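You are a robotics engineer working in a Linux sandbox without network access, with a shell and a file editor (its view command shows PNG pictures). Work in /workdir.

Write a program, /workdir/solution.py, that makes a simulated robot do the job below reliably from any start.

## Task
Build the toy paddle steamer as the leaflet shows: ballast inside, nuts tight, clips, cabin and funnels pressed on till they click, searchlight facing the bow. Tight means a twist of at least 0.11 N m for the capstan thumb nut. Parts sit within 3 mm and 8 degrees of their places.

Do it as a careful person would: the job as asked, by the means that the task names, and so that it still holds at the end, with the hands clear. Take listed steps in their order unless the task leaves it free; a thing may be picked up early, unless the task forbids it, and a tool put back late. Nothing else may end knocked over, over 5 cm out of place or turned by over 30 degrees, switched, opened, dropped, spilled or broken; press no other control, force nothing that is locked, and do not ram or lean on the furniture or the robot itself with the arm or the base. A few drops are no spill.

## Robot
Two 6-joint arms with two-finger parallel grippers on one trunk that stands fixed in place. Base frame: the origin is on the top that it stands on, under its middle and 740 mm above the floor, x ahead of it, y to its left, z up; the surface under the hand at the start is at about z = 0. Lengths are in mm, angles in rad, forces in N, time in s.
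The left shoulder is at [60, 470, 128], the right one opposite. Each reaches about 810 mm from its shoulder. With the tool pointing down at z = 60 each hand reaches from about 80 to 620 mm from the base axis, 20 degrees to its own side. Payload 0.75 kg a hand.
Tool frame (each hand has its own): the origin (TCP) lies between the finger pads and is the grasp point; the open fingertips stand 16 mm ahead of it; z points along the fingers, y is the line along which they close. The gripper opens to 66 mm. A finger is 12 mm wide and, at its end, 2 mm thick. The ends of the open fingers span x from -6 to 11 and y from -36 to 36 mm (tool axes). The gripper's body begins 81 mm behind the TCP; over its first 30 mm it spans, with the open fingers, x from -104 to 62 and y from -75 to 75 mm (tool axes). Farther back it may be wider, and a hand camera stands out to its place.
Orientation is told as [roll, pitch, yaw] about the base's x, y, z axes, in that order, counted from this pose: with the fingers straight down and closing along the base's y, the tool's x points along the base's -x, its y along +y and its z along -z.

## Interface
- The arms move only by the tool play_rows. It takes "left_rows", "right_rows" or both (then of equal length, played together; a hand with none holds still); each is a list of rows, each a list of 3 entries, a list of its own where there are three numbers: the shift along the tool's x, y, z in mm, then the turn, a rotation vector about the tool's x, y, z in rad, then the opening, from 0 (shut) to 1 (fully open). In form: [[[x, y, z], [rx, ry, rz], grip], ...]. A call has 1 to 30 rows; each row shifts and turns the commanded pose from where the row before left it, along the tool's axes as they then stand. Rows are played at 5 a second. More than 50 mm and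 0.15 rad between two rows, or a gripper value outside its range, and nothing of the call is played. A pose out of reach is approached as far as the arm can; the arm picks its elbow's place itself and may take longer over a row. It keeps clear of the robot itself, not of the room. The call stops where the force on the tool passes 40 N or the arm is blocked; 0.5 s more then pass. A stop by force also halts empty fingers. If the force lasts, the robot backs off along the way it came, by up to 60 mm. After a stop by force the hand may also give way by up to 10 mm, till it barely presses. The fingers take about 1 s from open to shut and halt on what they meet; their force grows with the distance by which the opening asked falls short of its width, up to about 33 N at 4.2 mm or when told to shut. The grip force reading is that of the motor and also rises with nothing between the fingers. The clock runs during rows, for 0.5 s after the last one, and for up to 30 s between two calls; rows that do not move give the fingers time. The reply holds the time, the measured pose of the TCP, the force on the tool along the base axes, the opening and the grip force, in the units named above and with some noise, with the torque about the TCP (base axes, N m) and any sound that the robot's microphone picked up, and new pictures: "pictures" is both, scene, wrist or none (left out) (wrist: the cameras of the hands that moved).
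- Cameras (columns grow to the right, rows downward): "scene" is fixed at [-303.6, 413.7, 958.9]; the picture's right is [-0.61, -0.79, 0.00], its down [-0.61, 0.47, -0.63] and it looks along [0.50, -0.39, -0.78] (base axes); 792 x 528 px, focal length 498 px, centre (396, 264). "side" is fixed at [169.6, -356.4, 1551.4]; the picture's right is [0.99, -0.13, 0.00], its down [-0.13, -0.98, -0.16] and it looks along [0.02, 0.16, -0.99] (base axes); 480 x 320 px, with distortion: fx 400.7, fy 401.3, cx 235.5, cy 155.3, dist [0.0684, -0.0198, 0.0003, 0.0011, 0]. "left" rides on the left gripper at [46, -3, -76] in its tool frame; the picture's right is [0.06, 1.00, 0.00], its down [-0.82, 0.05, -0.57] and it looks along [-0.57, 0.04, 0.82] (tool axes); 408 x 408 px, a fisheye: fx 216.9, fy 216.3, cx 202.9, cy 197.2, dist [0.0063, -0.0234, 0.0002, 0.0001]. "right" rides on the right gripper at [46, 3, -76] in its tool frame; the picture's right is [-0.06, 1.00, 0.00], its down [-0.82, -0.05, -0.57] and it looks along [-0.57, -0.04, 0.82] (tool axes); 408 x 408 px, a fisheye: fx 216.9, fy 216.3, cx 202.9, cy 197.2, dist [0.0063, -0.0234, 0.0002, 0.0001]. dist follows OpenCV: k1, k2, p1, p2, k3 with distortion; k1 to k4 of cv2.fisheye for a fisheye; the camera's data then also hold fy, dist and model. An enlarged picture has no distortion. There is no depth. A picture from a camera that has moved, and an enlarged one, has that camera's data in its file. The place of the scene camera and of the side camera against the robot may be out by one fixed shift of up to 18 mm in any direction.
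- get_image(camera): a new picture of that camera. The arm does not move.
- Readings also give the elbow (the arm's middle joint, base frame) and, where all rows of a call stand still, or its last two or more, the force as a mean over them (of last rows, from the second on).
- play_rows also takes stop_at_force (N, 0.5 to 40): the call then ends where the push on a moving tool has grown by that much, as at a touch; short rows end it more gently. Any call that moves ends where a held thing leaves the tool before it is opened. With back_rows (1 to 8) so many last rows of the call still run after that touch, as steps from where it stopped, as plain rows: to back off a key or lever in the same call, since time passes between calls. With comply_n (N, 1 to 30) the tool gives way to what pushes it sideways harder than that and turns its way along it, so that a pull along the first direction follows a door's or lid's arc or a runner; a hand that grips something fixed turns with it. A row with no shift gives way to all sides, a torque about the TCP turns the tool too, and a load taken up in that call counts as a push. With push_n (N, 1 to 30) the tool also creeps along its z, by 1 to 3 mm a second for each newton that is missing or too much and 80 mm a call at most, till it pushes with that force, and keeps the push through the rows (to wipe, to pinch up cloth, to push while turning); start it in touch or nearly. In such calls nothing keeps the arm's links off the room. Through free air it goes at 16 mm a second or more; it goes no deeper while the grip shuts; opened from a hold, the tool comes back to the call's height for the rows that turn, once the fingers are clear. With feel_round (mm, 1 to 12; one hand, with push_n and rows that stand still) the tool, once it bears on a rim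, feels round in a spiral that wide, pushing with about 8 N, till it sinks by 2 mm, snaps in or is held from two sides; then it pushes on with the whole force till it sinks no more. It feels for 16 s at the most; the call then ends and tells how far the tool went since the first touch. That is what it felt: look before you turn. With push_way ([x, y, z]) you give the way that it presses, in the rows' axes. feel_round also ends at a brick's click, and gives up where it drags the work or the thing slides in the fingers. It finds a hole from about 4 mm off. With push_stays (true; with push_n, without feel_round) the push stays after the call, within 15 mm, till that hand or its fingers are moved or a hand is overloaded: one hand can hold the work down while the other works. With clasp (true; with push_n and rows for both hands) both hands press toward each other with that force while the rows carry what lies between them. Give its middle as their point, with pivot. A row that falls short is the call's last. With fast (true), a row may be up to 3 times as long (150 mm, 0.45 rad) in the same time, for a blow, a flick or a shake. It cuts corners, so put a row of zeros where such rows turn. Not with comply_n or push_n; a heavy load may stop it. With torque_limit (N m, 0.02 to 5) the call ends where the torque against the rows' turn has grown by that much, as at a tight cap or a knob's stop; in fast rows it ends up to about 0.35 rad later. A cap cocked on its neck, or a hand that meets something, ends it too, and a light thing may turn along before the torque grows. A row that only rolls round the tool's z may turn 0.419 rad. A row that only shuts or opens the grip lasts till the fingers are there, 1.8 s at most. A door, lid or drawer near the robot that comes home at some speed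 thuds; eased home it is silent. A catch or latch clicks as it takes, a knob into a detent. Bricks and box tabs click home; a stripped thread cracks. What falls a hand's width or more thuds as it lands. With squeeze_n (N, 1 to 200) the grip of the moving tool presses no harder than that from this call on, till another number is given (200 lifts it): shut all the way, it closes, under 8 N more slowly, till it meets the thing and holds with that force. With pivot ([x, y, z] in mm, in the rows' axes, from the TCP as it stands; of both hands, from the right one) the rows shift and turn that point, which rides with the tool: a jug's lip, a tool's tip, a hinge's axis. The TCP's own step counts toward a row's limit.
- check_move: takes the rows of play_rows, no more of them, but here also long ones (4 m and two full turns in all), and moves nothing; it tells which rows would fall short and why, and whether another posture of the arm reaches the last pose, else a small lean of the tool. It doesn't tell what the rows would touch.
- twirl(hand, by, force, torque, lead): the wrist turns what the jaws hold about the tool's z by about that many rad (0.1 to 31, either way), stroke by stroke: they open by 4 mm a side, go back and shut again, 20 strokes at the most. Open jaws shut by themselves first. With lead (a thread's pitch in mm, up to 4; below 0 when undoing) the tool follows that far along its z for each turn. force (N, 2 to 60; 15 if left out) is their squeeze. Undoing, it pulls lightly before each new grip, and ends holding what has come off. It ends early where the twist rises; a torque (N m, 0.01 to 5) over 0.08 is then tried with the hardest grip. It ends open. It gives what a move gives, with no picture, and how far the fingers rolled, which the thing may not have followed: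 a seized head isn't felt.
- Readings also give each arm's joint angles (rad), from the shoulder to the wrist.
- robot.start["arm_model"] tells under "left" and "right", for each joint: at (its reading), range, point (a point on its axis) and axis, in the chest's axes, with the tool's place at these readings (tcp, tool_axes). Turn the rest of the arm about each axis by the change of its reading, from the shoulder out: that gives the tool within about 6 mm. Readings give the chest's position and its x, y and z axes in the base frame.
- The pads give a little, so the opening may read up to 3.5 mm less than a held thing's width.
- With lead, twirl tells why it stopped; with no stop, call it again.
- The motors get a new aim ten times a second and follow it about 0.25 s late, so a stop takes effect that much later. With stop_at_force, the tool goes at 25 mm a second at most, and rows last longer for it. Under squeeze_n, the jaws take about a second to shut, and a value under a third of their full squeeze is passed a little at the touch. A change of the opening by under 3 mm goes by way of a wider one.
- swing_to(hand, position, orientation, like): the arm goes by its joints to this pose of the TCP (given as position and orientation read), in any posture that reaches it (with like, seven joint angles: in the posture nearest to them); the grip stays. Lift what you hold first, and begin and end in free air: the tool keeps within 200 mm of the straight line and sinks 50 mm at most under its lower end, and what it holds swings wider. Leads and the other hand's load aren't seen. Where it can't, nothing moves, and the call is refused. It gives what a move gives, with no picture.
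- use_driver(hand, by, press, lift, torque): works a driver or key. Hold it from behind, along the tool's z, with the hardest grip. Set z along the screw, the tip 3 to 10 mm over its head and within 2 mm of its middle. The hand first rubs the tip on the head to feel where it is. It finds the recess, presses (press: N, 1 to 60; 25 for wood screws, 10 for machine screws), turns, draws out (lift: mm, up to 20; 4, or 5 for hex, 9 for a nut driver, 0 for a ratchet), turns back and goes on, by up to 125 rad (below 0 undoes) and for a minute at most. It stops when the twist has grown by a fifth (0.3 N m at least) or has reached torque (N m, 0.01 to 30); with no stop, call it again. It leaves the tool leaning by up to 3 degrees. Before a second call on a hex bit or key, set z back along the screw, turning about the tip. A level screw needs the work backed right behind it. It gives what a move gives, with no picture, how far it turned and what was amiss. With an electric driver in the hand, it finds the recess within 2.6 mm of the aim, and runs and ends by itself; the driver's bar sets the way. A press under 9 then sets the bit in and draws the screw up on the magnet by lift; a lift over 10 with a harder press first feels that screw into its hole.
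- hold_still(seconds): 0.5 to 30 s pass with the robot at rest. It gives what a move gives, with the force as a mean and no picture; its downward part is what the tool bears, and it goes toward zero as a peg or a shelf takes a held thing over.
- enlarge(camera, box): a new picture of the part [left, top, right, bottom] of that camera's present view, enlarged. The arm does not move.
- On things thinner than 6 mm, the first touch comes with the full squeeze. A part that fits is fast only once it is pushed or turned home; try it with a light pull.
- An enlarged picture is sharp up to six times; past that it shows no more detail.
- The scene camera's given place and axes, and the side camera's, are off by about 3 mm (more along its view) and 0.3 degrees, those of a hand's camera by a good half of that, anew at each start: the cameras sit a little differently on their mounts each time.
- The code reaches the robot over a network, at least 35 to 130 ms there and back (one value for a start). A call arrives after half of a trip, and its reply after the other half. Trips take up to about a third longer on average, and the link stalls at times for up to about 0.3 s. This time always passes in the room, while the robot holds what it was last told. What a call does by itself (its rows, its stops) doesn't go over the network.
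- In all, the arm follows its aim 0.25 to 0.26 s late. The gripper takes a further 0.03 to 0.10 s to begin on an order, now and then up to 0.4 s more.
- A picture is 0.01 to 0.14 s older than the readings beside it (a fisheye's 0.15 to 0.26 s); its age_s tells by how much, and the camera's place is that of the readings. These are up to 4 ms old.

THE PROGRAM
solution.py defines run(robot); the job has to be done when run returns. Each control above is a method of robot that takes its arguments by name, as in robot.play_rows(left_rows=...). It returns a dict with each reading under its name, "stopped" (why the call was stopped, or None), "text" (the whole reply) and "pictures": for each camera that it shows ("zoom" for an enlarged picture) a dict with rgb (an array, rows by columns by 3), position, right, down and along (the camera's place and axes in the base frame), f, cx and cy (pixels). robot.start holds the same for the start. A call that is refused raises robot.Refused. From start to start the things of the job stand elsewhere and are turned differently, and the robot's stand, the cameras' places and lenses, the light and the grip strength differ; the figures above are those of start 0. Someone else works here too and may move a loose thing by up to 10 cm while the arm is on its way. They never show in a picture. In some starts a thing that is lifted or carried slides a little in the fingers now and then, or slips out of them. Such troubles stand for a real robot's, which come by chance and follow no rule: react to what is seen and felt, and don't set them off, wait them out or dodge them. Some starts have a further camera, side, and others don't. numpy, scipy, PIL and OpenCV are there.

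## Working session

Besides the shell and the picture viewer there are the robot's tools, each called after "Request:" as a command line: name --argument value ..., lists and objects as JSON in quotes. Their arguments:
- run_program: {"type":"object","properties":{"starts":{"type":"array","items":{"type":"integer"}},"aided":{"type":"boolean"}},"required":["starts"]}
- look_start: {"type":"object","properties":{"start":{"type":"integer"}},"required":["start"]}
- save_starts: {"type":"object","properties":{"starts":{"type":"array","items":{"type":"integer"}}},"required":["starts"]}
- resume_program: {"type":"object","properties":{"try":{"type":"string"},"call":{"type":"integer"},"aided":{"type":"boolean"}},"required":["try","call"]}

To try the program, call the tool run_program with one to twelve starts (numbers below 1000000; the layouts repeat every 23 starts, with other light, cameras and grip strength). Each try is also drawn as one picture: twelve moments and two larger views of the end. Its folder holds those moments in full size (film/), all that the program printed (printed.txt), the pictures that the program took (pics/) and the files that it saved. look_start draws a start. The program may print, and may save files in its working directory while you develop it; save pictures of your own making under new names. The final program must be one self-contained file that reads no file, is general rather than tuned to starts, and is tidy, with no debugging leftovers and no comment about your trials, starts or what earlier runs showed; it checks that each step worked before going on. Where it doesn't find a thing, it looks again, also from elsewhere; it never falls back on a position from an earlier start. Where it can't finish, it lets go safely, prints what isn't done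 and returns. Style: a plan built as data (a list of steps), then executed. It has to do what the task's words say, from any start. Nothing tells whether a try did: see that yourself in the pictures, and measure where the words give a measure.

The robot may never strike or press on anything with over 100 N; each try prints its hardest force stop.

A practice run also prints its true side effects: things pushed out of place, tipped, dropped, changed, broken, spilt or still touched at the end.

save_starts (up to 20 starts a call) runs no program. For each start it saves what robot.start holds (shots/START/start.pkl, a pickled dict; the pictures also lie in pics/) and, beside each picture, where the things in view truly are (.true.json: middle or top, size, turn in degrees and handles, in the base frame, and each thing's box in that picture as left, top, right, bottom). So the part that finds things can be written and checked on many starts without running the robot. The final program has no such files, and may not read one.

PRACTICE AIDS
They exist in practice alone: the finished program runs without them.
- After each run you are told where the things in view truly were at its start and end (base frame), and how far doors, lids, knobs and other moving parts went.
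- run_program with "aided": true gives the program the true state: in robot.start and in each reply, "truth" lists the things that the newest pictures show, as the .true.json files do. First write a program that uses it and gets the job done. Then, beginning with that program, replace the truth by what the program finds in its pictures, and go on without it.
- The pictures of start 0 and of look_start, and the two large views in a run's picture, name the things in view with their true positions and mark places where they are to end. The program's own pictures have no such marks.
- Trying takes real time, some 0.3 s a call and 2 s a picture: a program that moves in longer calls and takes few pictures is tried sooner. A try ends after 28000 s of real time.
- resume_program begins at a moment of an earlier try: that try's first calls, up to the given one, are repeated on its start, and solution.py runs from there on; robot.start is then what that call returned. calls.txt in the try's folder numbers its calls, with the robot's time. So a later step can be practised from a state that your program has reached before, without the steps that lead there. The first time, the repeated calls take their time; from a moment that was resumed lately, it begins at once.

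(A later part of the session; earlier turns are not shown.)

Request:
run_program --starts '[72,73,74,75,76,77,78,79,81,82,83,84]'

```text
start 72: the program ran to its end; ended at 1659 s after 1061 calls; force stops 0; side effects: none; picture: runs/030_start72/film.png
truly, at the start (base frame, mm): toy boat hull middle [340.0, 12.0, 29.0], turned -90.0 degrees; ballast weight middle [461.0, 160.0, 8.0], turned 114.0 degrees; paddle wheel middle [303.0, 464.0, 33.0], turned -28.0 degrees; boat deck middle [424.0, 384.0, 15.0], turned -87.0 degrees; life ring middle [250.0, -217.0, 15.0], turned -90.0 degrees; life ring middle [250.0, -281.0, 15.0], turned -90.0 degrees; wheelhouse middle [434.0, -392.0, 18.0], turned 75.0 degrees; wheelhouse roof middle [659.0, -301.0, 11.0], turned -70.0 degrees; searchlight middle [76.0, -301.0, 16.0], turned -171.0 degrees; funnel crown middle [172.0, 28.0, 7.0], turned -159.0 degrees; funnel crown middle [186.0, -331.0, 7.0], turned 48.0 degrees; mast middle [390.0, -409.0, 56.0], turned -90.0 degrees; lookout basket middle [134.0, -247.0, 7.0], turned -45.0 degrees; pennant middle [493.0, -414.0, 13.0], turned 115.0 degrees; bearing clip middle [328.0, 219.0, 8.0], turned 179.0 degrees; bearing clip middle [217.0, 418.0, 12.0], turned -141.0 degrees
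truly, at the end (base frame, mm): toy boat hull middle [335.0, 22.0, 29.0], turned -90.0 degrees; ballast weight middle [335.0, 7.0, 16.0], turned 90.0 degrees; paddle wheel middle [334.0, 157.0, 36.0], turned -90.0 degrees; boat deck middle [335.0, -18.0, 51.0], turned -90.0 degrees; life ring middle [299.0, 91.0, 48.0], turned 106.0 degrees; life ring middle [369.0, 91.0, 48.0], turned 97.0 degrees; wheelhouse middle [335.0, 40.0, 92.0], turned 0.0 degrees; wheelhouse roof middle [335.0, 40.0, 111.0], turned 91.0 degrees; searchlight middle [335.0, 41.0, 127.0], turned -89.0 degrees; funnel crown middle [352.0, -24.0, 151.0], turned 173.0 degrees; funnel crown middle [318.0, -25.0, 151.0], turned -127.0 degrees; mast middle [336.0, -125.0, 96.0], turned -60.0 degrees; lookout basket middle [336.0, -125.0, 101.0], turned -101.0 degrees; pennant middle [336.0, -113.0, 134.0], turned -90.0 degrees; bearing clip middle [381.0, 157.0, 40.0], turned -88.0 degrees; bearing clip middle [287.0, 157.0, 40.0], turned -90.0 degrees

start 73: the program ran to its end; ended at 1673 s after 1045 calls; force stops 0; side effects: none; picture: runs/030_start73/film.png
truly, at the start (base frame, mm): toy boat hull middle [269.0, -32.0, 29.0], turned -89.0 degrees; ballast weight middle [113.0, 257.0, 8.0], turned -174.0 degrees; paddle wheel middle [237.0, 388.0, 33.0], turned -90.0 degrees; boat deck middle [390.0, 313.0, 15.0], turned -90.0 degrees; life ring middle [200.0, -267.0, 15.0], turned -90.0 degrees; life ring middle [200.0, -331.0, 15.0], turned -90.0 degrees; wheelhouse middle [581.0, -370.0, 14.0], turned 54.0 degrees; wheelhouse roof middle [32.0, -313.0, 11.0], turned -4.0 degrees; searchlight middle [484.0, -415.0, 16.0], turned -70.0 degrees; funnel crown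 middle [430.0, -405.0, 11.0], turned -65.0 degrees; funnel crown middle [599.0, -305.0, 7.0], turned -24.0 degrees; mast middle [340.0, -459.0, 56.0], turned -90.0 degrees; lookout basket middle [140.0, -174.0, 7.0], turned 146.0 degrees; pennant middle [259.0, -538.0, 9.0], turned 118.0 degrees; bearing clip middle [270.0, 307.0, 12.0], turned -12.0 degrees; bearing clip middle [398.0, -106.0, 8.0], turned -40.0 degrees
truly, at the end (base frame, mm): toy boat hull middle [267.0, -35.0, 29.0], turned -86.0 degrees; ballast weight middle [268.0, -50.0, 16.0], turned 94.0 degrees; paddle wheel middle [257.0, 100.0, 36.0], turned -86.0 degrees; boat deck middle [270.0, -74.0, 51.0], turned -86.0 degrees; life ring middle [227.0, 32.0, 48.0], turned -63.0 degrees; life ring middle [297.0, 37.0, 48.0], turned -45.0 degrees; wheelhouse middle [266.0, -17.0, 92.0], turned 94.0 degrees; wheelhouse roof middle [266.0, -17.0, 111.0], turned 4.0 degrees; searchlight middle [266.0, -17.0, 127.0], turned -86.0 degrees; funnel crown middle [287.0, -80.0, 151.0], turned -3.0 degrees; funnel crown middle [253.0, -83.0, 151.0], turned -3.0 degrees; mast middle [278.0, -181.0, 96.0], turned -53.0 degrees; lookout basket middle [278.0, -182.0, 101.0], turned 74.0 degrees; pennant middle [277.0, -169.0, 134.0], turned -87.0 degrees; bearing clip middle [305.0, 103.0, 40.0], turned 96.0 degrees; bearing clip middle [211.0, 97.0, 40.0], turned 94.0 degrees

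start 74: the program ran to its end; ended at 1693 s after 1074 calls; force stops 0; side effects: none; picture: runs/030_start74/film.png
truly, at the start (base frame, mm): toy boat hull middle [325.0, -25.0, 29.0], turned -90.0 degrees; ballast weight middle [337.0, 271.0, 12.0], turned -88.0 degrees; paddle wheel middle [48.0, 215.0, 29.0], turned -88.0 degrees; boat deck middle [424.0, 330.0, 15.0], turned -88.0 degrees; life ring middle [250.0, -267.0, 15.0], turned -90.0 degrees; life ring middle [250.0, -331.0, 15.0], turned -90.0 degrees; wheelhouse middle [466.0, -120.0, 14.0], turned -164.0 degrees; wheelhouse roof middle [626.0, -360.0, 11.0], turned 108.0 degrees; searchlight middle [288.0, -435.0, 20.0], turned 83.0 degrees; funnel crown middle [362.0, -528.0, 7.0], turned -90.0 degrees; funnel crown middle [462.0, -63.0, 7.0], turned -66.0 degrees; mast middle [390.0, -459.0, 56.0], turned -90.0 degrees; lookout basket middle [638.0, -267.0, 7.0], turned -85.0 degrees; pennant middle [268.0, -544.0, 9.0], turned -163.0 degrees; bearing clip middle [430.0, 81.0, 8.0], turned -21.0 degrees; bearing clip middle [189.0, 50.0, 8.0], turned 112.0 degrees
truly, at the end (base frame, mm): toy boat hull middle [327.0, -13.0, 29.0], turned -91.0 degrees; ballast weight middle [327.0, -28.0, 16.0], turned 89.0 degrees; paddle wheel middle [330.0, 122.0, 36.0], turned -91.0 degrees; boat deck middle [327.0, -53.0, 51.0], turned -91.0 degrees; life ring middle [363.0, 56.0, 48.0], turned 133.0 degrees; life ring middle [293.0, 57.0, 48.0], turned 76.0 degrees; wheelhouse middle [327.0, 4.0, 92.0], turned -1.0 degrees; wheelhouse roof middle [326.0, 3.0, 111.0], turned -91.0 degrees; searchlight middle [326.0, 3.0, 127.0], turned -90.0 degrees; funnel crown middle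 [344.0, -60.0, 151.0], turned -55.0 degrees; funnel crown middle [310.0, -59.0, 151.0], turned 52.0 degrees; mast middle [326.0, -160.0, 96.0], turned -31.0 degrees; lookout basket middle [326.0, -160.0, 101.0], turned -67.0 degrees; pennant middle [326.0, -148.0, 134.0], turned -91.0 degrees; bearing clip middle [377.0, 121.0, 40.0], turned 91.0 degrees; bearing clip middle [283.0, 123.0, 40.0], turned -88.0 degrees

start 75: the program ran to its end; ended at 1544 s after 1032 calls; force stops 0; side effects: none; picture: runs/030_start75/film.png
truly, at the start (base frame, mm): toy boat hull middle [325.0, 25.0, 29.0], turned -90.0 degrees; ballast weight middle [176.0, 140.0, 8.0], turned -60.0 degrees; paddle wheel middle [264.0, 437.0, 33.0], turned 88.0 degrees; boat deck middle [440.0, 363.0, 15.0], turned -90.0 degrees; life ring middle [250.0, -217.0, 15.0], turned -90.0 degrees; life ring middle [250.0, -281.0, 15.0], turned -90.0 degrees; wheelhouse middle [453.0, -505.0, 14.0], turned -32.0 degrees; wheelhouse roof middle [391.0, -334.0, 15.0], turned 5.0 degrees; searchlight middle [267.0, -387.0, 20.0], turned 132.0 degrees; funnel crown middle [71.0, -201.0, 7.0], turned -84.0 degrees; funnel crown middle [227.0, 8.0, 7.0], turned -119.0 degrees; mast middle [390.0, -409.0, 56.0], turned -90.0 degrees; lookout basket middle [118.0, -322.0, 7.0], turned -89.0 degrees; pennant middle [578.0, -249.0, 9.0], turned -13.0 degrees; bearing clip middle [355.0, 320.0, 12.0], turned -178.0 degrees; bearing clip middle [411.0, 188.0, 8.0], turned 53.0 degrees
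truly, at the end (base frame, mm): toy boat hull middle [324.0, 28.0, 29.0], turned -93.0 degrees; ballast weight middle [323.0, 13.0, 16.0], turned -93.0 degrees; paddle wheel middle [331.0, 163.0, 36.0], turned 87.0 degrees; boat deck middle [322.0, -11.0, 51.0], turned -93.0 degrees; life ring middle [293.0, 99.0, 48.0], turned 130.0 degrees; life ring middle [362.0, 96.0, 48.0], turned 114.0 degrees; wheelhouse middle [326.0, 45.0, 92.0], turned -93.0 degrees; wheelhouse roof middle [326.0, 46.0, 111.0], turned 177.0 degrees; searchlight middle [326.0, 45.0, 127.0], turned -94.0 degrees; funnel crown middle [339.0, -19.0, 151.0], turned -100.0 degrees; funnel crown middle [305.0, -17.0, 151.0], turned -115.0 degrees; mast middle [317.0, -118.0, 96.0], turned -53.0 degrees; lookout basket middle [317.0, -118.0, 101.0], turned 41.0 degrees; pennant middle [317.0, -106.0, 134.0], turned -92.0 degrees; bearing clip middle [378.0, 161.0, 40.0], turned -91.0 degrees; bearing clip middle [284.0, 165.0, 40.0], turned 87.0 degrees

start 76: the program ran to its end; ended at 1923 s after 1199 calls; force stops 0; side effects: none; picture: runs/030_start76/film.png
truly, at the start (base frame, mm): toy boat hull middle [255.0, -77.0, 29.0], turned 80.0 degrees; ballast weight middle [381.0, 59.0, 8.0], turned 78.0 degrees; paddle wheel middle [287.0, 338.0, 33.0], turned -90.0 degrees; boat deck middle [440.0, 263.0, 15.0], turned -90.0 degrees; life ring middle [250.0, -317.0, 15.0], turned -90.0 degrees; life ring middle [250.0, -381.0, 15.0], turned -90.0 degrees; wheelhouse middle [588.0, -336.0, 14.0], turned -43.0 degrees; wheelhouse roof middle [568.0, -483.0, 11.0], turned -146.0 degrees; searchlight middle [482.0, -491.0, 20.0], turned -84.0 degrees; funnel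 crown middle [377.0, -63.0, 7.0], turned -110.0 degrees; funnel crown middle [305.0, -425.0, 11.0], turned 5.0 degrees; mast middle [390.0, -509.0, 56.0], turned -90.0 degrees; lookout basket middle [335.0, -331.0, 11.0], turned 158.0 degrees; pennant middle [220.0, -443.0, 14.0], turned 16.0 degrees; bearing clip middle [130.0, 203.0, 8.0], turned -45.0 degrees; bearing clip middle [458.0, 47.0, 8.0], turned -46.0 degrees
truly, at the end (base frame, mm): toy boat hull middle [244.0, -73.0, 29.0], turned 89.0 degrees; ballast weight middle [244.0, -58.0, 16.0], turned -91.0 degrees; paddle wheel middle [242.0, -208.0, 36.0], turned -91.0 degrees; boat deck middle [245.0, -34.0, 51.0], turned 89.0 degrees; life ring middle [208.0, -143.0, 48.0], turned -12.0 degrees; life ring middle [278.0, -144.0, 48.0], turned -13.0 degrees; wheelhouse middle [244.0, -91.0, 92.0], turned -1.0 degrees; wheelhouse roof middle [244.0, -91.0, 111.0], turned -1.0 degrees; searchlight middle [244.0, -90.0, 127.0], turned 87.0 degrees; funnel crown middle [229.0, -27.0, 151.0], turned -84.0 degrees; funnel crown middle [262.0, -27.0, 151.0], turned 52.0 degrees; mast middle [247.0, 73.0, 96.0], turned -18.0 degrees; lookout basket middle [247.0, 73.0, 101.0], turned -101.0 degrees; pennant middle [247.0, 61.0, 134.0], turned 89.0 degrees; bearing clip middle [289.0, -208.0, 40.0], turned 88.0 degrees; bearing clip middle [195.0, -207.0, 40.0], turned -91.0 degrees

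start 77: the program ran to its end; ended at 1715 s after 1141 calls; force stops 0; side effects: none; picture: runs/030_start77/film.png
truly, at the start (base frame, mm): toy boat hull middle [318.0, -130.0, 29.0], turned -156.0 degrees; ballast weight middle [382.0, 59.0, 8.0], turned -63.0 degrees; paddle wheel middle [223.0, 62.0, 29.0], turned -132.0 degrees; boat deck middle [440.0, 263.0, 15.0], turned -90.0 degrees; life ring middle [250.0, -317.0, 15.0], turned -90.0 degrees; life ring middle [250.0, -381.0, 15.0], turned -90.0 degrees; wheelhouse middle [161.0, -616.0, 14.0], turned -166.0 degrees; wheelhouse roof middle [554.0, -372.0, 11.0], turned 97.0 degrees; searchlight middle [321.0, -656.0, 16.0], turned 142.0 degrees; funnel crown middle [249.0, -511.0, 11.0], turned 129.0 degrees; funnel crown middle [631.0, -410.0, 7.0], turned -80.0 degrees; mast middle [390.0, -509.0, 56.0], turned -90.0 degrees; lookout basket middle [221.0, -596.0, 7.0], turned 78.0 degrees; pennant middle [138.0, -357.0, 9.0], turned 12.0 degrees; bearing clip middle [67.0, 265.0, 8.0], turned 58.0 degrees; bearing clip middle [259.0, 344.0, 12.0], turned 45.0 degrees
truly, at the end (base frame, mm): toy boat hull middle [317.0, -134.0, 29.0], turned -159.0 degrees; ballast weight middle [303.0, -139.0, 16.0], turned -159.0 degrees; paddle wheel middle [443.0, -84.0, 36.0], turned 22.0 degrees; boat deck middle [280.0, -148.0, 51.0], turned -158.0 degrees; life ring middle [394.0, -141.0, 48.0], turned -101.0 degrees; life ring middle [369.0, -76.0, 48.0], turned -92.0 degrees; wheelhouse middle [334.0, -127.0, 92.0], turned -68.0 degrees; wheelhouse roof middle [334.0, -127.0, 111.0], turned 22.0 degrees; searchlight middle [334.0, -127.0, 127.0], turned -158.0 degrees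; funnel crown middle [268.0, -135.0, 151.0], turned -121.0 degrees; funnel crown middle [280.0, -167.0, 151.0], turned -32.0 degrees; mast middle [181.0, -188.0, 96.0], turned -8.0 degrees; lookout basket middle [181.0, -188.0, 101.0], turned -134.0 degrees; pennant middle [193.0, -183.0, 134.0], turned -159.0 degrees; bearing clip middle [426.0, -41.0, 40.0], turned -158.0 degrees; bearing clip middle [460.0, -128.0, 40.0], turned 21.0 degrees

start 78: the program ran to its end; ended at 1806 s after 1134 calls; force stops 0; side effects: none; picture: runs/030_start78/film.png
truly, at the start (base frame, mm): toy boat hull middle [325.0, 75.0, 29.0], turned -90.0 degrees; ballast weight middle [540.0, 363.0, 8.0], turned -121.0 degrees; paddle wheel middle [324.0, 502.0, 33.0], turned -7.0 degrees; boat deck middle [440.0, 413.0, 15.0], turned -90.0 degrees; life ring middle [250.0, -167.0, 15.0], turned -90.0 degrees; life ring middle [250.0, -231.0, 15.0], turned -90.0 degrees; wheelhouse middle [594.0, -342.0, 14.0], turned -76.0 degrees; wheelhouse roof middle [241.0, -302.0, 15.0], turned -17.0 degrees; searchlight middle [225.0, -89.0, 16.0], turned -133.0 degrees; funnel crown middle [228.0, 64.0, 7.0], turned 138.0 degrees; funnel crown middle [485.0, -239.0, 11.0], turned 128.0 degrees; mast middle [390.0, -359.0, 56.0], turned -90.0 degrees; lookout basket middle [145.0, -59.0, 7.0], turned -75.0 degrees; pennant middle [151.0, -210.0, 9.0], turned -178.0 degrees; bearing clip middle [185.0, 165.0, 8.0], turned 171.0 degrees; bearing clip middle [341.0, 397.0, 12.0], turned -80.0 degrees
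truly, at the end (base frame, mm): toy boat hull middle [326.0, 77.0, 29.0], turned -93.0 degrees; ballast weight middle [326.0, 62.0, 16.0], turned -93.0 degrees; paddle wheel middle [333.0, 211.0, 36.0], turned -93.0 degrees; boat deck middle [325.0, 37.0, 51.0], turned -92.0 degrees; life ring middle [364.0, 145.0, 48.0], turned 65.0 degrees; life ring middle [294.0, 147.0, 48.0], turned 66.0 degrees; wheelhouse middle [327.0, 94.0, 92.0], turned 88.0 degrees; wheelhouse roof middle [326.0, 95.0, 111.0], turned -92.0 degrees; searchlight middle [327.0, 95.0, 127.0], turned -90.0 degrees; funnel crown middle [342.0, 30.0, 151.0], turned 51.0 degrees; funnel crown middle [307.0, 31.0, 151.0], turned -25.0 degrees; mast middle [321.0, -69.0, 96.0], turned -46.0 degrees; lookout basket middle [321.0, -70.0, 101.0], turned -127.0 degrees; pennant middle [321.0, -57.0, 134.0], turned -92.0 degrees; bearing clip middle [285.0, 214.0, 40.0], turned -90.0 degrees; bearing clip middle [379.0, 210.0, 40.0], turned -91.0 degrees

start 79: the program ran to its end; ended at 2057 s after 1328 calls; force stops 0; side effects: none; picture: runs/030_start79/film.png
truly, at the start (base frame, mm): toy boat hull middle [311.0, -31.0, 29.0], turned 84.0 degrees; ballast weight middle [453.0, 9.0, 8.0], turned 14.0 degrees; paddle wheel middle [289.0, 493.0, 29.0], turned 12.0 degrees; boat deck middle [429.0, 318.0, 15.0], turned -91.0 degrees; life ring middle [250.0, -267.0, 15.0], turned -90.0 degrees; life ring middle [250.0, -331.0, 15.0], turned -90.0 degrees; wheelhouse middle [677.0, -291.0, 14.0], turned 29.0 degrees; wheelhouse roof middle [446.0, -425.0, 15.0], turned -6.0 degrees; searchlight middle [479.0, -95.0, 16.0], turned 86.0 degrees; funnel crown middle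 [170.0, -333.0, 7.0], turned -178.0 degrees; funnel crown middle [159.0, -251.0, 7.0], turned -167.0 degrees; mast middle [390.0, -459.0, 56.0], turned -90.0 degrees; lookout basket middle [326.0, -295.0, 11.0], turned 145.0 degrees; pennant middle [330.0, -443.0, 13.0], turned -75.0 degrees; bearing clip middle [225.0, 230.0, 12.0], turned -1.0 degrees; bearing clip middle [439.0, 60.0, 8.0], turned 1.0 degrees
truly, at the end (base frame, mm): toy boat hull middle [315.0, -27.0, 29.0], turned 86.0 degrees; ballast weight middle [316.0, -12.0, 16.0], turned 86.0 degrees; paddle wheel middle [305.0, -162.0, 36.0], turned -94.0 degrees; boat deck middle [318.0, 11.0, 51.0], turned 86.0 degrees; life ring middle [276.0, -95.0, 48.0], turned -47.0 degrees; life ring middle [345.0, -100.0, 48.0], turned -32.0 degrees; wheelhouse middle [314.0, -45.0, 92.0], turned 86.0 degrees; wheelhouse roof middle [314.0, -45.0, 111.0], turned 86.0 degrees; searchlight middle [313.0, -45.0, 127.0], turned 85.0 degrees; funnel crown middle [335.0, 16.0, 151.0], turned -27.0 degrees; funnel crown middle [301.0, 19.0, 151.0], turned 169.0 degrees; mast middle [325.0, 118.0, 96.0], turned 156.0 degrees; lookout basket middle [325.0, 118.0, 101.0], turned 115.0 degrees; pennant middle [325.0, 106.0, 134.0], turned 86.0 degrees; bearing clip middle [352.0, -165.0, 40.0], turned -96.0 degrees; bearing clip middle [258.0, -158.0, 40.0], turned -94.0 degrees

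start 81: the program ran to its end; ended at 1761 s after 1146 calls; force stops 0; side effects: none; picture: runs/030_start81/film.png
truly, at the start (base frame, mm): toy boat hull middle [316.0, 88.0, 29.0], turned -91.0 degrees; ballast weight middle [168.0, 67.0, 8.0], turned 84.0 degrees; paddle wheel middle [115.0, 181.0, 29.0], turned 77.0 degrees; boat deck middle [440.0, 413.0, 15.0], turned -90.0 degrees; life ring middle [250.0, -167.0, 15.0], turned -90.0 degrees; life ring middle [250.0, -231.0, 15.0], turned -90.0 degrees; wheelhouse middle [670.0, -279.0, 14.0], turned -99.0 degrees; wheelhouse roof middle [435.0, -306.0, 15.0], turned -91.0 degrees; searchlight middle [317.0, -382.0, 20.0], turned 60.0 degrees; funnel crown middle [408.0, 74.0, 7.0], turned -67.0 degrees; funnel crown middle [162.0, -26.0, 7.0], turned -43.0 degrees; mast middle [390.0, -359.0, 56.0], turned -90.0 degrees; lookout basket middle [129.0, -154.0, 7.0], turned 146.0 degrees; pennant middle [418.0, -81.0, 9.0], turned 113.0 degrees; bearing clip middle [171.0, 350.0, 8.0], turned 11.0 degrees; bearing clip middle [479.0, 113.0, 8.0], turned -169.0 degrees
truly, at the end (base frame, mm): toy boat hull middle [303.0, 89.0, 29.0], turned -95.0 degrees; ballast weight middle [302.0, 73.0, 16.0], turned 85.0 degrees; paddle wheel middle [314.0, 223.0, 36.0], turned 85.0 degrees; boat deck middle [299.0, 49.0, 51.0], turned -95.0 degrees; life ring middle [343.0, 155.0, 48.0], turned 57.0 degrees; life ring middle [274.0, 160.0, 48.0], turned 115.0 degrees; wheelhouse middle [304.0, 106.0, 92.0], turned 85.0 degrees; wheelhouse roof middle [303.0, 106.0, 111.0], turned 85.0 degrees; searchlight middle [303.0, 107.0, 127.0], turned -92.0 degrees; funnel crown middle [282.0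, 44.0, 151.0], turned -103.0 degrees; funnel crown middle [315.0, 41.0, 151.0], turned -43.0 degrees; mast middle [291.0, -58.0, 96.0], turned -49.0 degrees; lookout basket middle [291.0, -58.0, 101.0], turned 126.0 degrees; pennant middle [292.0, -45.0, 134.0], turned -95.0 degrees; bearing clip middle [268.0, 227.0, 40.0], turned 85.0 degrees; bearing clip middle [362.0, 219.0, 40.0], turned -94.0 degrees

start 82: the program ran to its end; ended at 1802 s after 1158 calls; force stops 0; side effects: none; picture: runs/030_start82/film.png
truly, at the start (base frame, mm): toy boat hull middle [334.0, 94.0, 29.0], turned 1.0 degrees; ballast weight middle [169.0, 265.0, 8.0], turned 64.0 degrees; paddle wheel middle [232.0, 498.0, 33.0], turned -60.0 degrees; boat deck middle [429.0, 431.0, 15.0], turned -88.0 degrees; life ring middle [250.0, -167.0, 15.0], turned -90.0 degrees; life ring middle [250.0, -231.0, 15.0], turned -90.0 degrees; wheelhouse middle [417.0, -283.0, 18.0], turned 163.0 degrees; wheelhouse roof middle [564.0, -293.0, 11.0], turned 165.0 degrees; searchlight middle [539.0, -390.0, 16.0], turned 169.0 degrees; funnel crown middle [343.0, -258.0, 11.0], turned 137.0 degrees; funnel crown middle [473.0, -172.0, 11.0], turned 134.0 degrees; mast middle [390.0, -359.0, 56.0], turned -90.0 degrees; lookout basket middle [318.0, -114.0, 7.0], turned 143.0 degrees; pennant middle [105.0, -131.0, 9.0], turned -46.0 degrees; bearing clip middle [294.0, 393.0, 12.0], turned 55.0 degrees; bearing clip middle [611.0, 334.0, 8.0], turned 122.0 degrees
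truly, at the end (base frame, mm): toy boat hull middle [324.0, 87.0, 29.0], turned -3.0 degrees; ballast weight middle [339.0, 87.0, 16.0], turned -3.0 degrees; paddle wheel middle [189.0, 94.0, 36.0], turned -3.0 degrees; boat deck middle [363.0, 85.0, 51.0], turned -3.0 degrees; life ring middle [256.0, 126.0, 48.0], turned 109.0 degrees; life ring middle [252.0, 56.0, 48.0], turned 41.0 degrees; wheelhouse middle [306.0, 88.0, 92.0], turned -3.0 degrees; wheelhouse roof middle [306.0, 88.0, 111.0], turned 177.0 degrees; searchlight middle [306.0, 88.0, 127.0], turned -3.0 degrees; funnel crown middle [369.0, 67.0, 151.0], turned -26.0 degrees; funnel crown middle [371.0, 101.0, 151.0], turned -116.0 degrees; mast middle [470.0, 79.0, 96.0], turned 179.0 degrees; lookout basket middle [470.0, 79.0, 101.0], turned -178.0 degrees; pennant middle [458.0, 80.0, 134.0], turned -5.0 degrees; bearing clip middle [192.0, 142.0, 40.0], turned -3.0 degrees; bearing clip middle [186.0, 48.0, 40.0], turned -3.0 degrees
Stopped: the searchlight cannot be brought to its place (a pose is out of reach). Not done: searchlight.

start 83: the program ran to its end; ended at 1742 s after 1183 calls; force stops 0; side effects: none; picture: runs/030_start83/film.png
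truly, at the start (base frame, mm): toy boat hull middle [317.0, -65.0, 29.0], turned -87.0 degrees; ballast weight middle [455.0, 11.0, 8.0], turned 22.0 degrees; paddle wheel middle [307.0, 274.0, 33.0], turned 5.0 degrees; boat deck middle [440.0, 263.0, 15.0], turned -90.0 degrees; life ring middle [250.0, -317.0, 15.0], turned -90.0 degrees; life ring middle [250.0, -381.0, 15.0], turned -90.0 degrees; wheelhouse middle [605.0, -344.0, 14.0], turned 159.0 degrees; wheelhouse roof middle [175.0, -558.0, 11.0], turned -107.0 degrees; searchlight middle [247.0, -435.0, 20.0], turned 141.0 degrees; funnel crown middle [115.0, -36.0, 7.0], turned -20.0 degrees; funnel crown middle [328.0, -457.0, 13.0], turned -155.0 degrees; mast middle [390.0, -509.0, 56.0], turned -90.0 degrees; lookout basket middle [138.0, -275.0, 7.0], turned -76.0 degrees; pennant middle [290.0, -592.0, 9.0], turned -57.0 degrees; bearing clip middle [207.0, 218.0, 11.0], turned 37.0 degrees; bearing clip middle [326.0, 463.0, 8.0], turned -4.0 degrees
truly, at the end (base frame, mm): toy boat hull middle [316.0, -58.0, 29.0], turned -86.0 degrees; ballast weight middle [317.0, -74.0, 16.0], turned 95.0 degrees; paddle wheel middle [306.0, 76.0, 36.0], turned -86.0 degrees; boat deck middle [319.0, -97.0, 51.0], turned -85.0 degrees; life ring middle [346.0, 14.0, 48.0], turned 49.0 degrees; life ring middle [276.0, 9.0, 48.0], turned -18.0 degrees; wheelhouse middle [315.0, -40.0, 92.0], turned 95.0 degrees; wheelhouse roof middle [316.0, -40.0, 111.0], turned 5.0 degrees; searchlight middle [315.0, -41.0, 127.0], turned -85.0 degrees; funnel crown middle [337.0, -102.0, 151.0], turned 26.0 degrees; funnel crown middle [303.0, -105.0, 151.0], turned -123.0 degrees; mast middle [327.0, -203.0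, 96.0], turned -51.0 degrees; lookout basket middle [328.0, -204.0, 101.0], turned -88.0 degrees; pennant middle [327.0, -191.0, 134.0], turned -86.0 degrees; bearing clip middle [259.0, 73.0, 40.0], turned 95.0 degrees; bearing clip middle [353.0, 80.0, 40.0], turned -85.0 degrees

start 84: the program ran to its end; ended at 1610 s after 1041 calls; force stops 0; side effects: none; picture: runs/030_start84/film.png
truly, at the start (base frame, mm): toy boat hull middle [327.0, 86.0, 29.0], turned -89.0 degrees; ballast weight middle [350.0, 358.0, 12.0], turned -90.0 degrees; paddle wheel middle [41.0, 290.0, 29.0], turned 141.0 degrees; boat deck middle [440.0, 413.0, 15.0], turned -90.0 degrees; life ring middle [250.0, -167.0, 15.0], turned -90.0 degrees; life ring middle [250.0, -231.0, 15.0], turned -90.0 degrees; wheelhouse middle [338.0, -431.0, 14.0], turned -103.0 degrees; wheelhouse roof middle [628.0, -214.0, 11.0], turned -35.0 degrees; searchlight middle [307.0, -181.0, 20.0], turned -35.0 degrees; funnel crown middle [513.0, -453.0, 7.0], turned 64.0 degrees; funnel crown middle [173.0, -389.0, 7.0], turned 167.0 degrees; mast middle [390.0, -359.0, 56.0], turned -90.0 degrees; lookout basket middle [135.0, -250.0, 7.0], turned -147.0 degrees; pennant middle [463.0, -360.0, 13.0], turned 118.0 degrees; bearing clip middle [191.0, 135.0, 8.0], turned 53.0 degrees; bearing clip middle [432.0, 140.0, 8.0], turned -170.0 degrees
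truly, at the end (base frame, mm): toy boat hull middle [325.0, 99.0, 29.0], turned -90.0 degrees; ballast weight middle [325.0, 83.0, 16.0], turned -90.0 degrees; paddle wheel middle [326.0, 233.0, 36.0], turned 90.0 degrees; boat deck middle [325.0, 59.0, 51.0], turned -90.0 degrees; life ring middle [361.0, 168.0, 48.0], turned 62.0 degrees; life ring middle [290.0, 168.0, 48.0], turned 133.0 degrees; wheelhouse middle [325.0, 117.0, 92.0], turned -90.0 degrees; wheelhouse roof middle [326.0, 117.0, 111.0], turned -90.0 degrees; searchlight middle [326.0, 117.0, 127.0], turned -91.0 degrees; funnel crown middle [342.0, 52.0, 151.0], turned -67.0 degrees; funnel crown middle [308.0, 52.0, 151.0], turned 7.0 degrees; mast middle [325.0, -48.0, 96.0], turned -55.0 degrees; lookout basket middle [325.0, -49.0, 101.0], turned -9.0 degrees; pennant middle [325.0, -36.0, 134.0], turned -91.0 degrees; bearing clip middle [372.0, 233.0, 40.0], turned 91.0 degrees; bearing clip middle [278.0, 234.0, 40.0], turned -88.0 degrees
```

```bash
cd /workdir && for s in 72 73 74 75 76 77 78 79 81 82 83 84; do echo "$s: $(cat runs/030_start$s/printed.txt | head -3)"; done; tail -25 runs/030_start82/calls.txt | cut -c1-200; ls runs/030_start82 | head; cat dev/st.py | head -40
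```

```text
72: 
73: 
74: 
75: 
76: 
77: 
78: 
79: 
81: 
82: Stopped: the searchlight cannot be brought to its place (a pose is out of reach). Not done: searchlight.
83: 
84: 
1134 1765.8 s enlarge
1135 1769.2 s play_rows
1136 1769.3 s enlarge
1137 1770.9 s play_rows
1138 1772.9 s play_rows
1139 1776.2 s play_rows
1140 1778.2 s play_rows
1141 1781.5 s play_rows
1142 1782.7 s play_rows
1143 1783.8 s play_rows
1144 1785.6 s play_rows
1145 1788.1 s play_rows
1146 1788.1 s get_image
1147 1788.2 s enlarge
1148 1789.3 s play_rows
1149 1793.3 s play_rows
1150 1794.2 s play_rows
1151 1795.2 s play_rows
1152 1796.2 s play_rows
1153 1797.1 s play_rows
1154 1798.1 s play_rows
1155 1799.1 s play_rows
1156 1800.1 s play_rows
1157 1801.0 s play_rows
1158 1802.0 s play_rows
calls.txt
film
film.png
pics
printed.txt
solution.py
# st.py RUN [starts] [step=k] : per-step summary of a run's logs
import sys,re,glob
run=sys.argv[1];only=[a[5:] for a in sys.argv if a.startswith('step=')];starts=[a for a in sys.argv[2:] if a.isdigit()]
files=[f'/workdir/runs/{run}_start{s}/log.txt' for s in starts] or sorted(glob.glob(f'/workdir/runs/{run}_start*/log.txt'))
rows={}
def num(l,k): return eval(re.search(k+r'=(\[.*?\]|\S+)',l).group(1))
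for f in files:
    s=f.split('start')[1].split('/')[0];step=None
    for l in open(f):
        if l.startswith('=='): step=' '.join(l.split()[2:-6]);rows.setdefault(step,{})[s]=[];continue
        if step is None: continue
        o=rows[step][s];w=l.split()
        if l.startswith('   STOPPED'): o.append('STOP:'+l.split('): ')[-1][:22])
        if 'heard: ' in l and 'TEXT' in l: o.append(l.split('heard: ')[1].split(' play_rows')[0].strip().upper())
        if not l.startswith('#'): continue
        if w[3]=='stud': m=num(l,'moved');o.append(f"st{num(l,'rating'):.1f}[{m[0]:.1f},{m[1]:.1f}]")
        if w[3]=='again': o.append('again:'+w[4][5:]+str(num(l,'newtons'))+'>'+str(num(l,'sprung')))
        if w[3]=='findboat': o.append('FB')
        if w[3]=='plan': o.append(re.search(r'side=(.)',l).group(1).upper()+f"{num(l,'cost'):.0f}/{num(l,'lean'):.0f}"+('' if 'relay=None' in l else '>'))
        if w[3]=='trim': m=num(l,'miss');o.append(f"|t{num(l,'tries')}:{(m[0]**2+m[1]**2)**.5:.1f}")
        if w[3]=='dip': m=num(l,'miss');o.append(f"({m[0]:.1f},{m[1]:.1f},{m[2]:.0f})")
        if w[3]=='ease': o.append(f"e{num(l,'left'):.1f}/{num(l,'astray'):.1f}")
        if w[3]=='press': o.append(f"p{num(l,'left'):.1f}")
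        if w[3]=='seat': t=num(l,'turn');o.append(f"S[{num(l,'support'):.2f} {num(l,'across'):.1f} {num(l,'along'):.1f} {sum(x*x for x in t)**.5:.0f}]")
        if w[3]=='trouble': o.append('!'+l.split('what=')[1].strip()[:45])
        if w[3]=='tight': o.append('T'+str(num(l,'twists')[-5:]))
for step,r in rows.items():
    if only and step.split()[0] not in only[0].split(','): continue
    print(step)
    for s,o in r.items(): print(f'  {s:>3}',' '.join(o)[:330])
```

View /workdir/runs/030_start82/film.png

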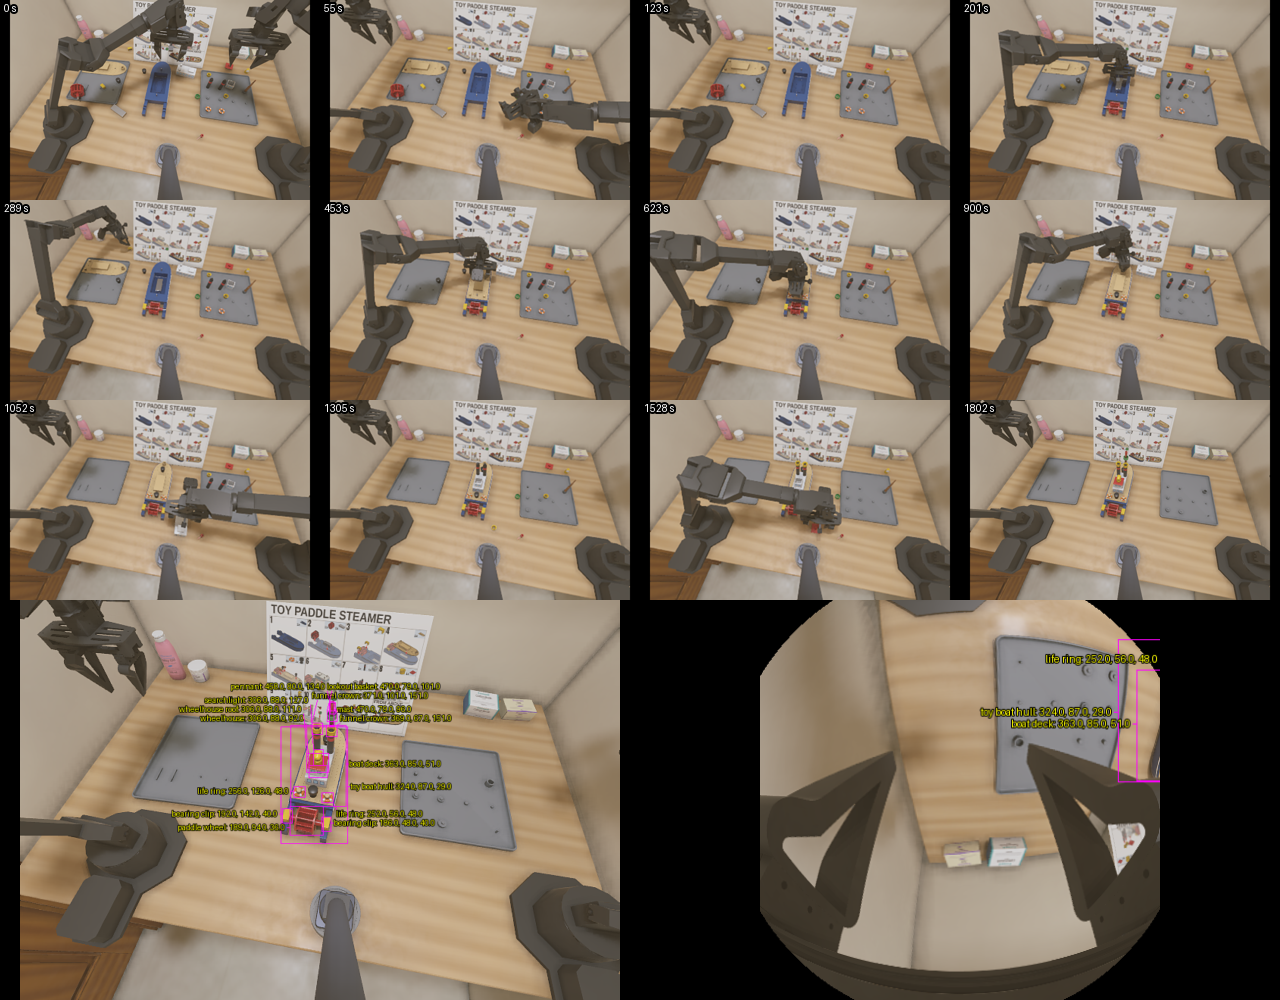

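```bash
cd /workdir && grep -n "workers" src/*.py dev/*.py | cut -c1-220; echo; grep -h "trouble" runs/02[4-9]_start*/log.txt | sed -e 's/.*what=//' | sed -e 's/the [a-z ]* is not where/the X is not where/' | sort | uniq -c | sort -rn | head -30; ls -d runs/02[4-9]_start* | wc -l; grep -l "slipped" runs/0*/log.txt
```

```text
src/i_build.py:9:        self.workers, self.aimed_at, self.snaps_before, self.unheard = {}, None, 0, 0
src/i_build.py:343:        self.workers[step.label] = arm, inv(self.hull.T) @ lifted(arm.tool, self.pick_rise(step.name) - 15)
src/i_build.py:495:        thing, (arm, over) = self.fitted[step.label], self.workers[step.label]
src/i_build.py:550:            self.tighten(self.workers[step.label][0], thing)

     54 Missing('the X is not where it was')
     17 Trouble('no nut has been found')
     14 Trouble('no grip on the clip has room')
     14 Trouble('no clip has been found')
      9 Trouble('no searchlight has been found')
      8     raise Trouble(f"the {step.label} cannot be brought to its place ({trouble})")
      6 Trouble('the pennant does not sit')
      4 Trouble('the searchlight does not sit')
      4 Trouble('the arm was stopped on its way')
      4 Lost('the deck slipped out of the fingers')
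      3 Trouble('the starboard clip does not sit')
      3 Trouble('the port clip does not sit')
      3 Trouble('no grip on the searchlight has room')
      3 Lost('the ballast slipped out of the fingers')
      2 Trouble('the life ring does not go on')
      2 Trouble('no funnel has been found')
      2 NoWay('there is no clear way for the arm')
      2 Balked('the hand does not get to the crown')
      1 Trouble('the wheelhouse does not sit')
      1 Trouble('the funnel cannot be brought there as it is held')
      1 Balked('the hand does not get to the searchlight')
      1 Balked('the hand does not get to the nut')
      1 Balked('the hand does not get to the clip')
      1 Balked('the hand does not get to the cabin')
61
runs/022_start13/log.txt
runs/024_start19/log.txt
runs/024_start24/log.txt
runs/024_start30/log.txt
runs/025_start30/log.txt
runs/026_start20/log.txt
runs/028_start57/log.txt
```

```bash
cd /workdir && cat dev/logs.py | head -90; cat dev/run11.py
```

```text
import pickle,time,traceback,os,sys
np.set_printoptions(precision=2,suppress=True,linewidth=200)
STATE=dict(calls=0,t=0.0)
def say(*a):
    with open('log.txt','a') as f: print(*a,file=f)
class Counted:
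    def __init__(s,robot): s._r=robot
    def __getattr__(s,k):
        v=getattr(s._r,k)
        if not callable(v) or k=='Refused': return v
        def call(**kw):
            STATE['calls']+=1;r=v(**kw);STATE['t']=r.get('time_s',STATE['t'])
            if r.get('stopped'): say('   STOPPED',k,r['stopped'][:150],[(x,r[x]) for x in r if x.endswith(('position','_force','angles')) and x[:5] in('left_','right') and 'grasp' not in x and (x[:4] in str(list(kw)) or x[:4] in str(kw.get('hand')))])
            extra=[l for l in r.get('text','').splitlines() if (k in('play_rows',) or l.startswith('heard')) and not l.startswith(('left_','right_','time_s','chest','left joints allow','right joints allow','stops so far','stopped in','head pan'))]
            if extra: say('   TEXT',' / '.join(extra)[:300],k,STATE['calls'])
            return r
        return call
def log(tag,**kw):
    line=' '.join(f'{k}={(np.array(v).round(2).tolist() if isinstance(v,(np.ndarray,list,float,tuple)) else v)}'.replace(', ',',') for k,v in kw.items() if k not in('view','things','T','tool','held'))
    if 'things' in kw: kw['things']=[(t.name,t.T,t.score) for t in kw['things']]
    if 'view' in kw:
        v=kw['view'];kw['view']={k:x for k,x in v.__dict__.items() if k not in('rgb','cache','fingers','robot')}
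        kw['view']['fingerT']=[T for _,T in getattr(v,'fingers',[])]
        kw['view']['jpg']=cv2.imencode('.jpg',v.rgb[...,::-1],[cv2.IMWRITE_JPEG_QUALITY,96,cv2.IMWRITE_JPEG_SAMPLING_FACTOR,cv2.IMWRITE_JPEG_SAMPLING_FACTOR_444])[1]
    STATE['n']=STATE.get('n',-1)+1
    say(f"#{STATE['n']} t{STATE['t']:.0f} c{STATE['calls']} {tag} {line}")
    with open('log.pkl','ab') as f: pickle.dump((tag,kw),f)
def save_state(job,k):
    d=dict(arms=[{x:v for x,v in a.__dict__.items() if x in('mount','told_mount','offsets','opening','wood','aim','edges','heading','told','width','force')} for a in job.arms],
      things=[(t.name,t.T,t.score,t.place,[l for l,x in job.fitted.items() if x is t]) for t in job.bench.things],bare=job.bench.bare,clutter=job.bench.clutter,walls=job.bench.walls,shift=job.scene_shift,calls=STATE['calls'],step=k,sprung=job.sprung())
    pickle.dump(d,open(f'state{k}.pkl','wb'));say(f'== step {k} {PLAN[k].label if k<len(PLAN) else ""} call {STATE["calls"]} t {STATE["t"]:.0f} cpu {time.process_time():.0f}')
def load_state(robot,folder,k):
    import types
    d=pickle.load(open(f'{folder}/state{k}.pkl','rb'));job=Builder(types.SimpleNamespace(start=pickle.load(open(f'{folder}/start.pkl','rb'))));job.robot.robot=robot
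    for a,x in zip(job.arms,d['arms']): a.__dict__.update(x)
    for n,T,s,p,l in d['things']:
        t=Thing(n,T,s);t.place=p;job.bench.things.append(t)
        for x in l: job.fitted[x]=t
    job.bench.bare,job.bench.clutter,job.scene_shift=d['bare'],d['clutter'],d['shift'];job.hull=job.fitted['hull'];job.bench.walls=d.get('walls',job.bench.walls);job.unheard=job.sprung()-d.get('sprung',0);STATE['calls']=d['calls']
    return job
def guarded(f):
    def run(robot):
        try: f(robot)
        except Exception as e:
            say(traceback.format_exc());print('FAILED',repr(e)[:150],traceback.extract_tb(e.__traceback__)[-1][1:3])
        print(f'cpu {time.process_time():.0f} mem',__import__('resource').getrusage(0).ru_maxrss//1024)
    return run
def trace(a):
    with open('trace.pkl','ab') as f: pickle.dump(dict(c=STATE['calls'],t=STATE['t'],side=a.side,told=a.told,aim=getattr(a,'aim',None),edges=np.array(getattr(a,'edges',0)),force=a.force,torque=a.reply.get(a.side+'_wrist_torque'),width=a.width,tool=a.tool,grasp=a.reply.get(a.side+'_grasp_force')),f)
@guarded
def run(robot):
    pickle.dump(dict(robot.start),open('start.pkl','wb'));job=Builder(Counted(robot))
    job.survey()
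    say([(t.name,t.T[:2,3].round().tolist(),round(t.score,2)) for t in job.bench.things],job.bench.wanted())
    for k,step in enumerate(PLAN+LAST_LOOK):
        save_state(job,k);job.do(step)
    save_state(job,k+1);job.stand_clear();print('done; unheard',job.unheard,'snaps',job.robot.snaps,'pops',job.robot.pops)
```

```bash
cd /workdir && for f in 022_start13 024_start19 024_start24 024_start30 025_start30 026_start20 028_start57; do echo "--- $f: $(cat runs/$f/printed.txt | tr '\n' ' ' | cut -c1-200)"; grep -n "slipped\|^== step" runs/$f/log.txt | grep -B1 -A1 slipped | cut -c1-150; done; sed -n 335,350p src/i_build.py; sed -n 490,512p src/i_build.py
```

```text
--- 022_start13: FAILED Lost('the deck slipped out of the fingers') (1571, 'check_hold') cpu 25 mem 253 
35:== step 4 deck call 82 t 142 cpu 16
245:    raise Lost(f"the {self.held.name} slipped out of the fingers")
246:<run_path>.Lost: the deck slipped out of the fingers
--- 024_start19: done; unheard 0 snaps 6 pops 1 cpu 89 mem 279 
94:== step 4 deck call 213 t 352 cpu 28
100:#90 t375 c226 trouble what=Lost('the deck slipped out of the fingers')
118:== step 5 port life ring call 286 t 450 cpu 39
--- 024_start24: done; unheard 0 snaps 8 pops 3 cpu 66 mem 259 
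51:== step 1 ballast call 108 t 200 cpu 26
56:#52 t212 c116 trouble what=Lost('the ballast slipped out of the fingers')
72:== step 2 port clip call 152 t 259 cpu 28
--- 024_start30: FAILED Trouble('the starboard clip cannot be brought to its place (no clip has been found)') (2365, 'do') cpu 157 mem 233 
55:== step 1 ballast call 136 t 250 cpu 29
62:#58 t268 c147 trouble what=Lost('the ballast slipped out of the fingers')
78:== step 2 port clip call 179 t 314 cpu 32
--- 025_start30: done; unheard 0 snaps 6 pops 1 cpu 77 mem 238 
120:== step 4 deck call 267 t 459 cpu 33
126:#114 t482 c278 trouble what=Lost('the deck slipped out of the fingers')
133:#120 t529 c317 trouble what=Lost('the deck slipped out of the fingers')
166:== step 5 port life ring call 400 t 647 cpu 49
--- 026_start20: done; unheard 0 snaps 5 pops 0 cpu 79 mem 258 
122:== step 4 deck call 273 t 430 cpu 38
128:#116 t449 c283 trouble what=Lost('the deck slipped out of the fingers')
147:== step 5 port life ring call 328 t 512 cpu 43
--- 028_start57: FAILED Trouble('the searchlight cannot be brought to its place (no searchlight has been found)') (2471, 'do') cpu 136 mem 266 
55:== step 1 ballast call 115 t 226 cpu 31
61:#56 t256 c131 trouble what=Lost('the ballast slipped out of the fingers')
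75:== step 2 port clip call 171 t 317 cpu 34
            arm.rise(self.sunk(mouth) + 20)
        else:
            raise Trouble(f"the {step.name} does not go on")
        place = self.fitted[step.on].place @ step.seat
        thing.place = nearest_variant(step.name, place @ turn, place)
        thing.T = self.hull.T @ thing.place
        self.bench.things.append(thing)
        self.fitted[step.label] = thing
        self.workers[step.label] = arm, inv(self.hull.T) @ lifted(arm.tool, self.pick_rise(step.name) - 15)
        if step.finish == "screw":
            self.held = self.holder = None
        else:
            self.let_go(arm, self.pick_rise(step.name) - 15, roomy_opening(step.name))

    # -- pressing home again

        seated = shown and square and norm(np.cross(shift, sight)) < 2.5 and abs(shift @ sight) < 8
        return seated, fit.support * paint - 0.01 * norm(shift), inv(self.hull.T) @ fit.T

    def check_seat(self, step):
        """See that the part sits, from other sides too if in doubt. If it does not, it counts as loose again."""
        thing, (arm, over) = self.fitted[step.label], self.workers[step.label]
        arm.grip(FULL_OPENING)
        if norm(gap(arm.tool, self.hull.T @ over)[:2]) > 50:
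            self.travel(arm, arm.chain.solve(self.hull.T @ over))
        sightings = [self.sight_seat(arm, thing)]
        for _ in range(2):
            options, leans = self.bench.viewpoints(arm, thing.middle, 170, (0, 20, -20))
            if not sightings[-1][0] and len(options):
                self.travel(arm, options[np.argmin(np.abs(np.abs(options[:, 5] - arm.q[5]) - 2) - leans)])
                sightings.append(self.sight_seat(arm, thing))
        seated, _, place = max(sightings, key=lambda sighting: sighting[:2])
        if not seated and step.finish != "screw" and not self.clicked():
            del self.fitted[step.label]
            thing.T, thing.place = self.hull.T @ place, None
            raise Trouble(f"the {step.label} does not sit")

    def recover(self, step, trouble):
        """After a mishap, get back to empty hands and a known place of the part."""
```

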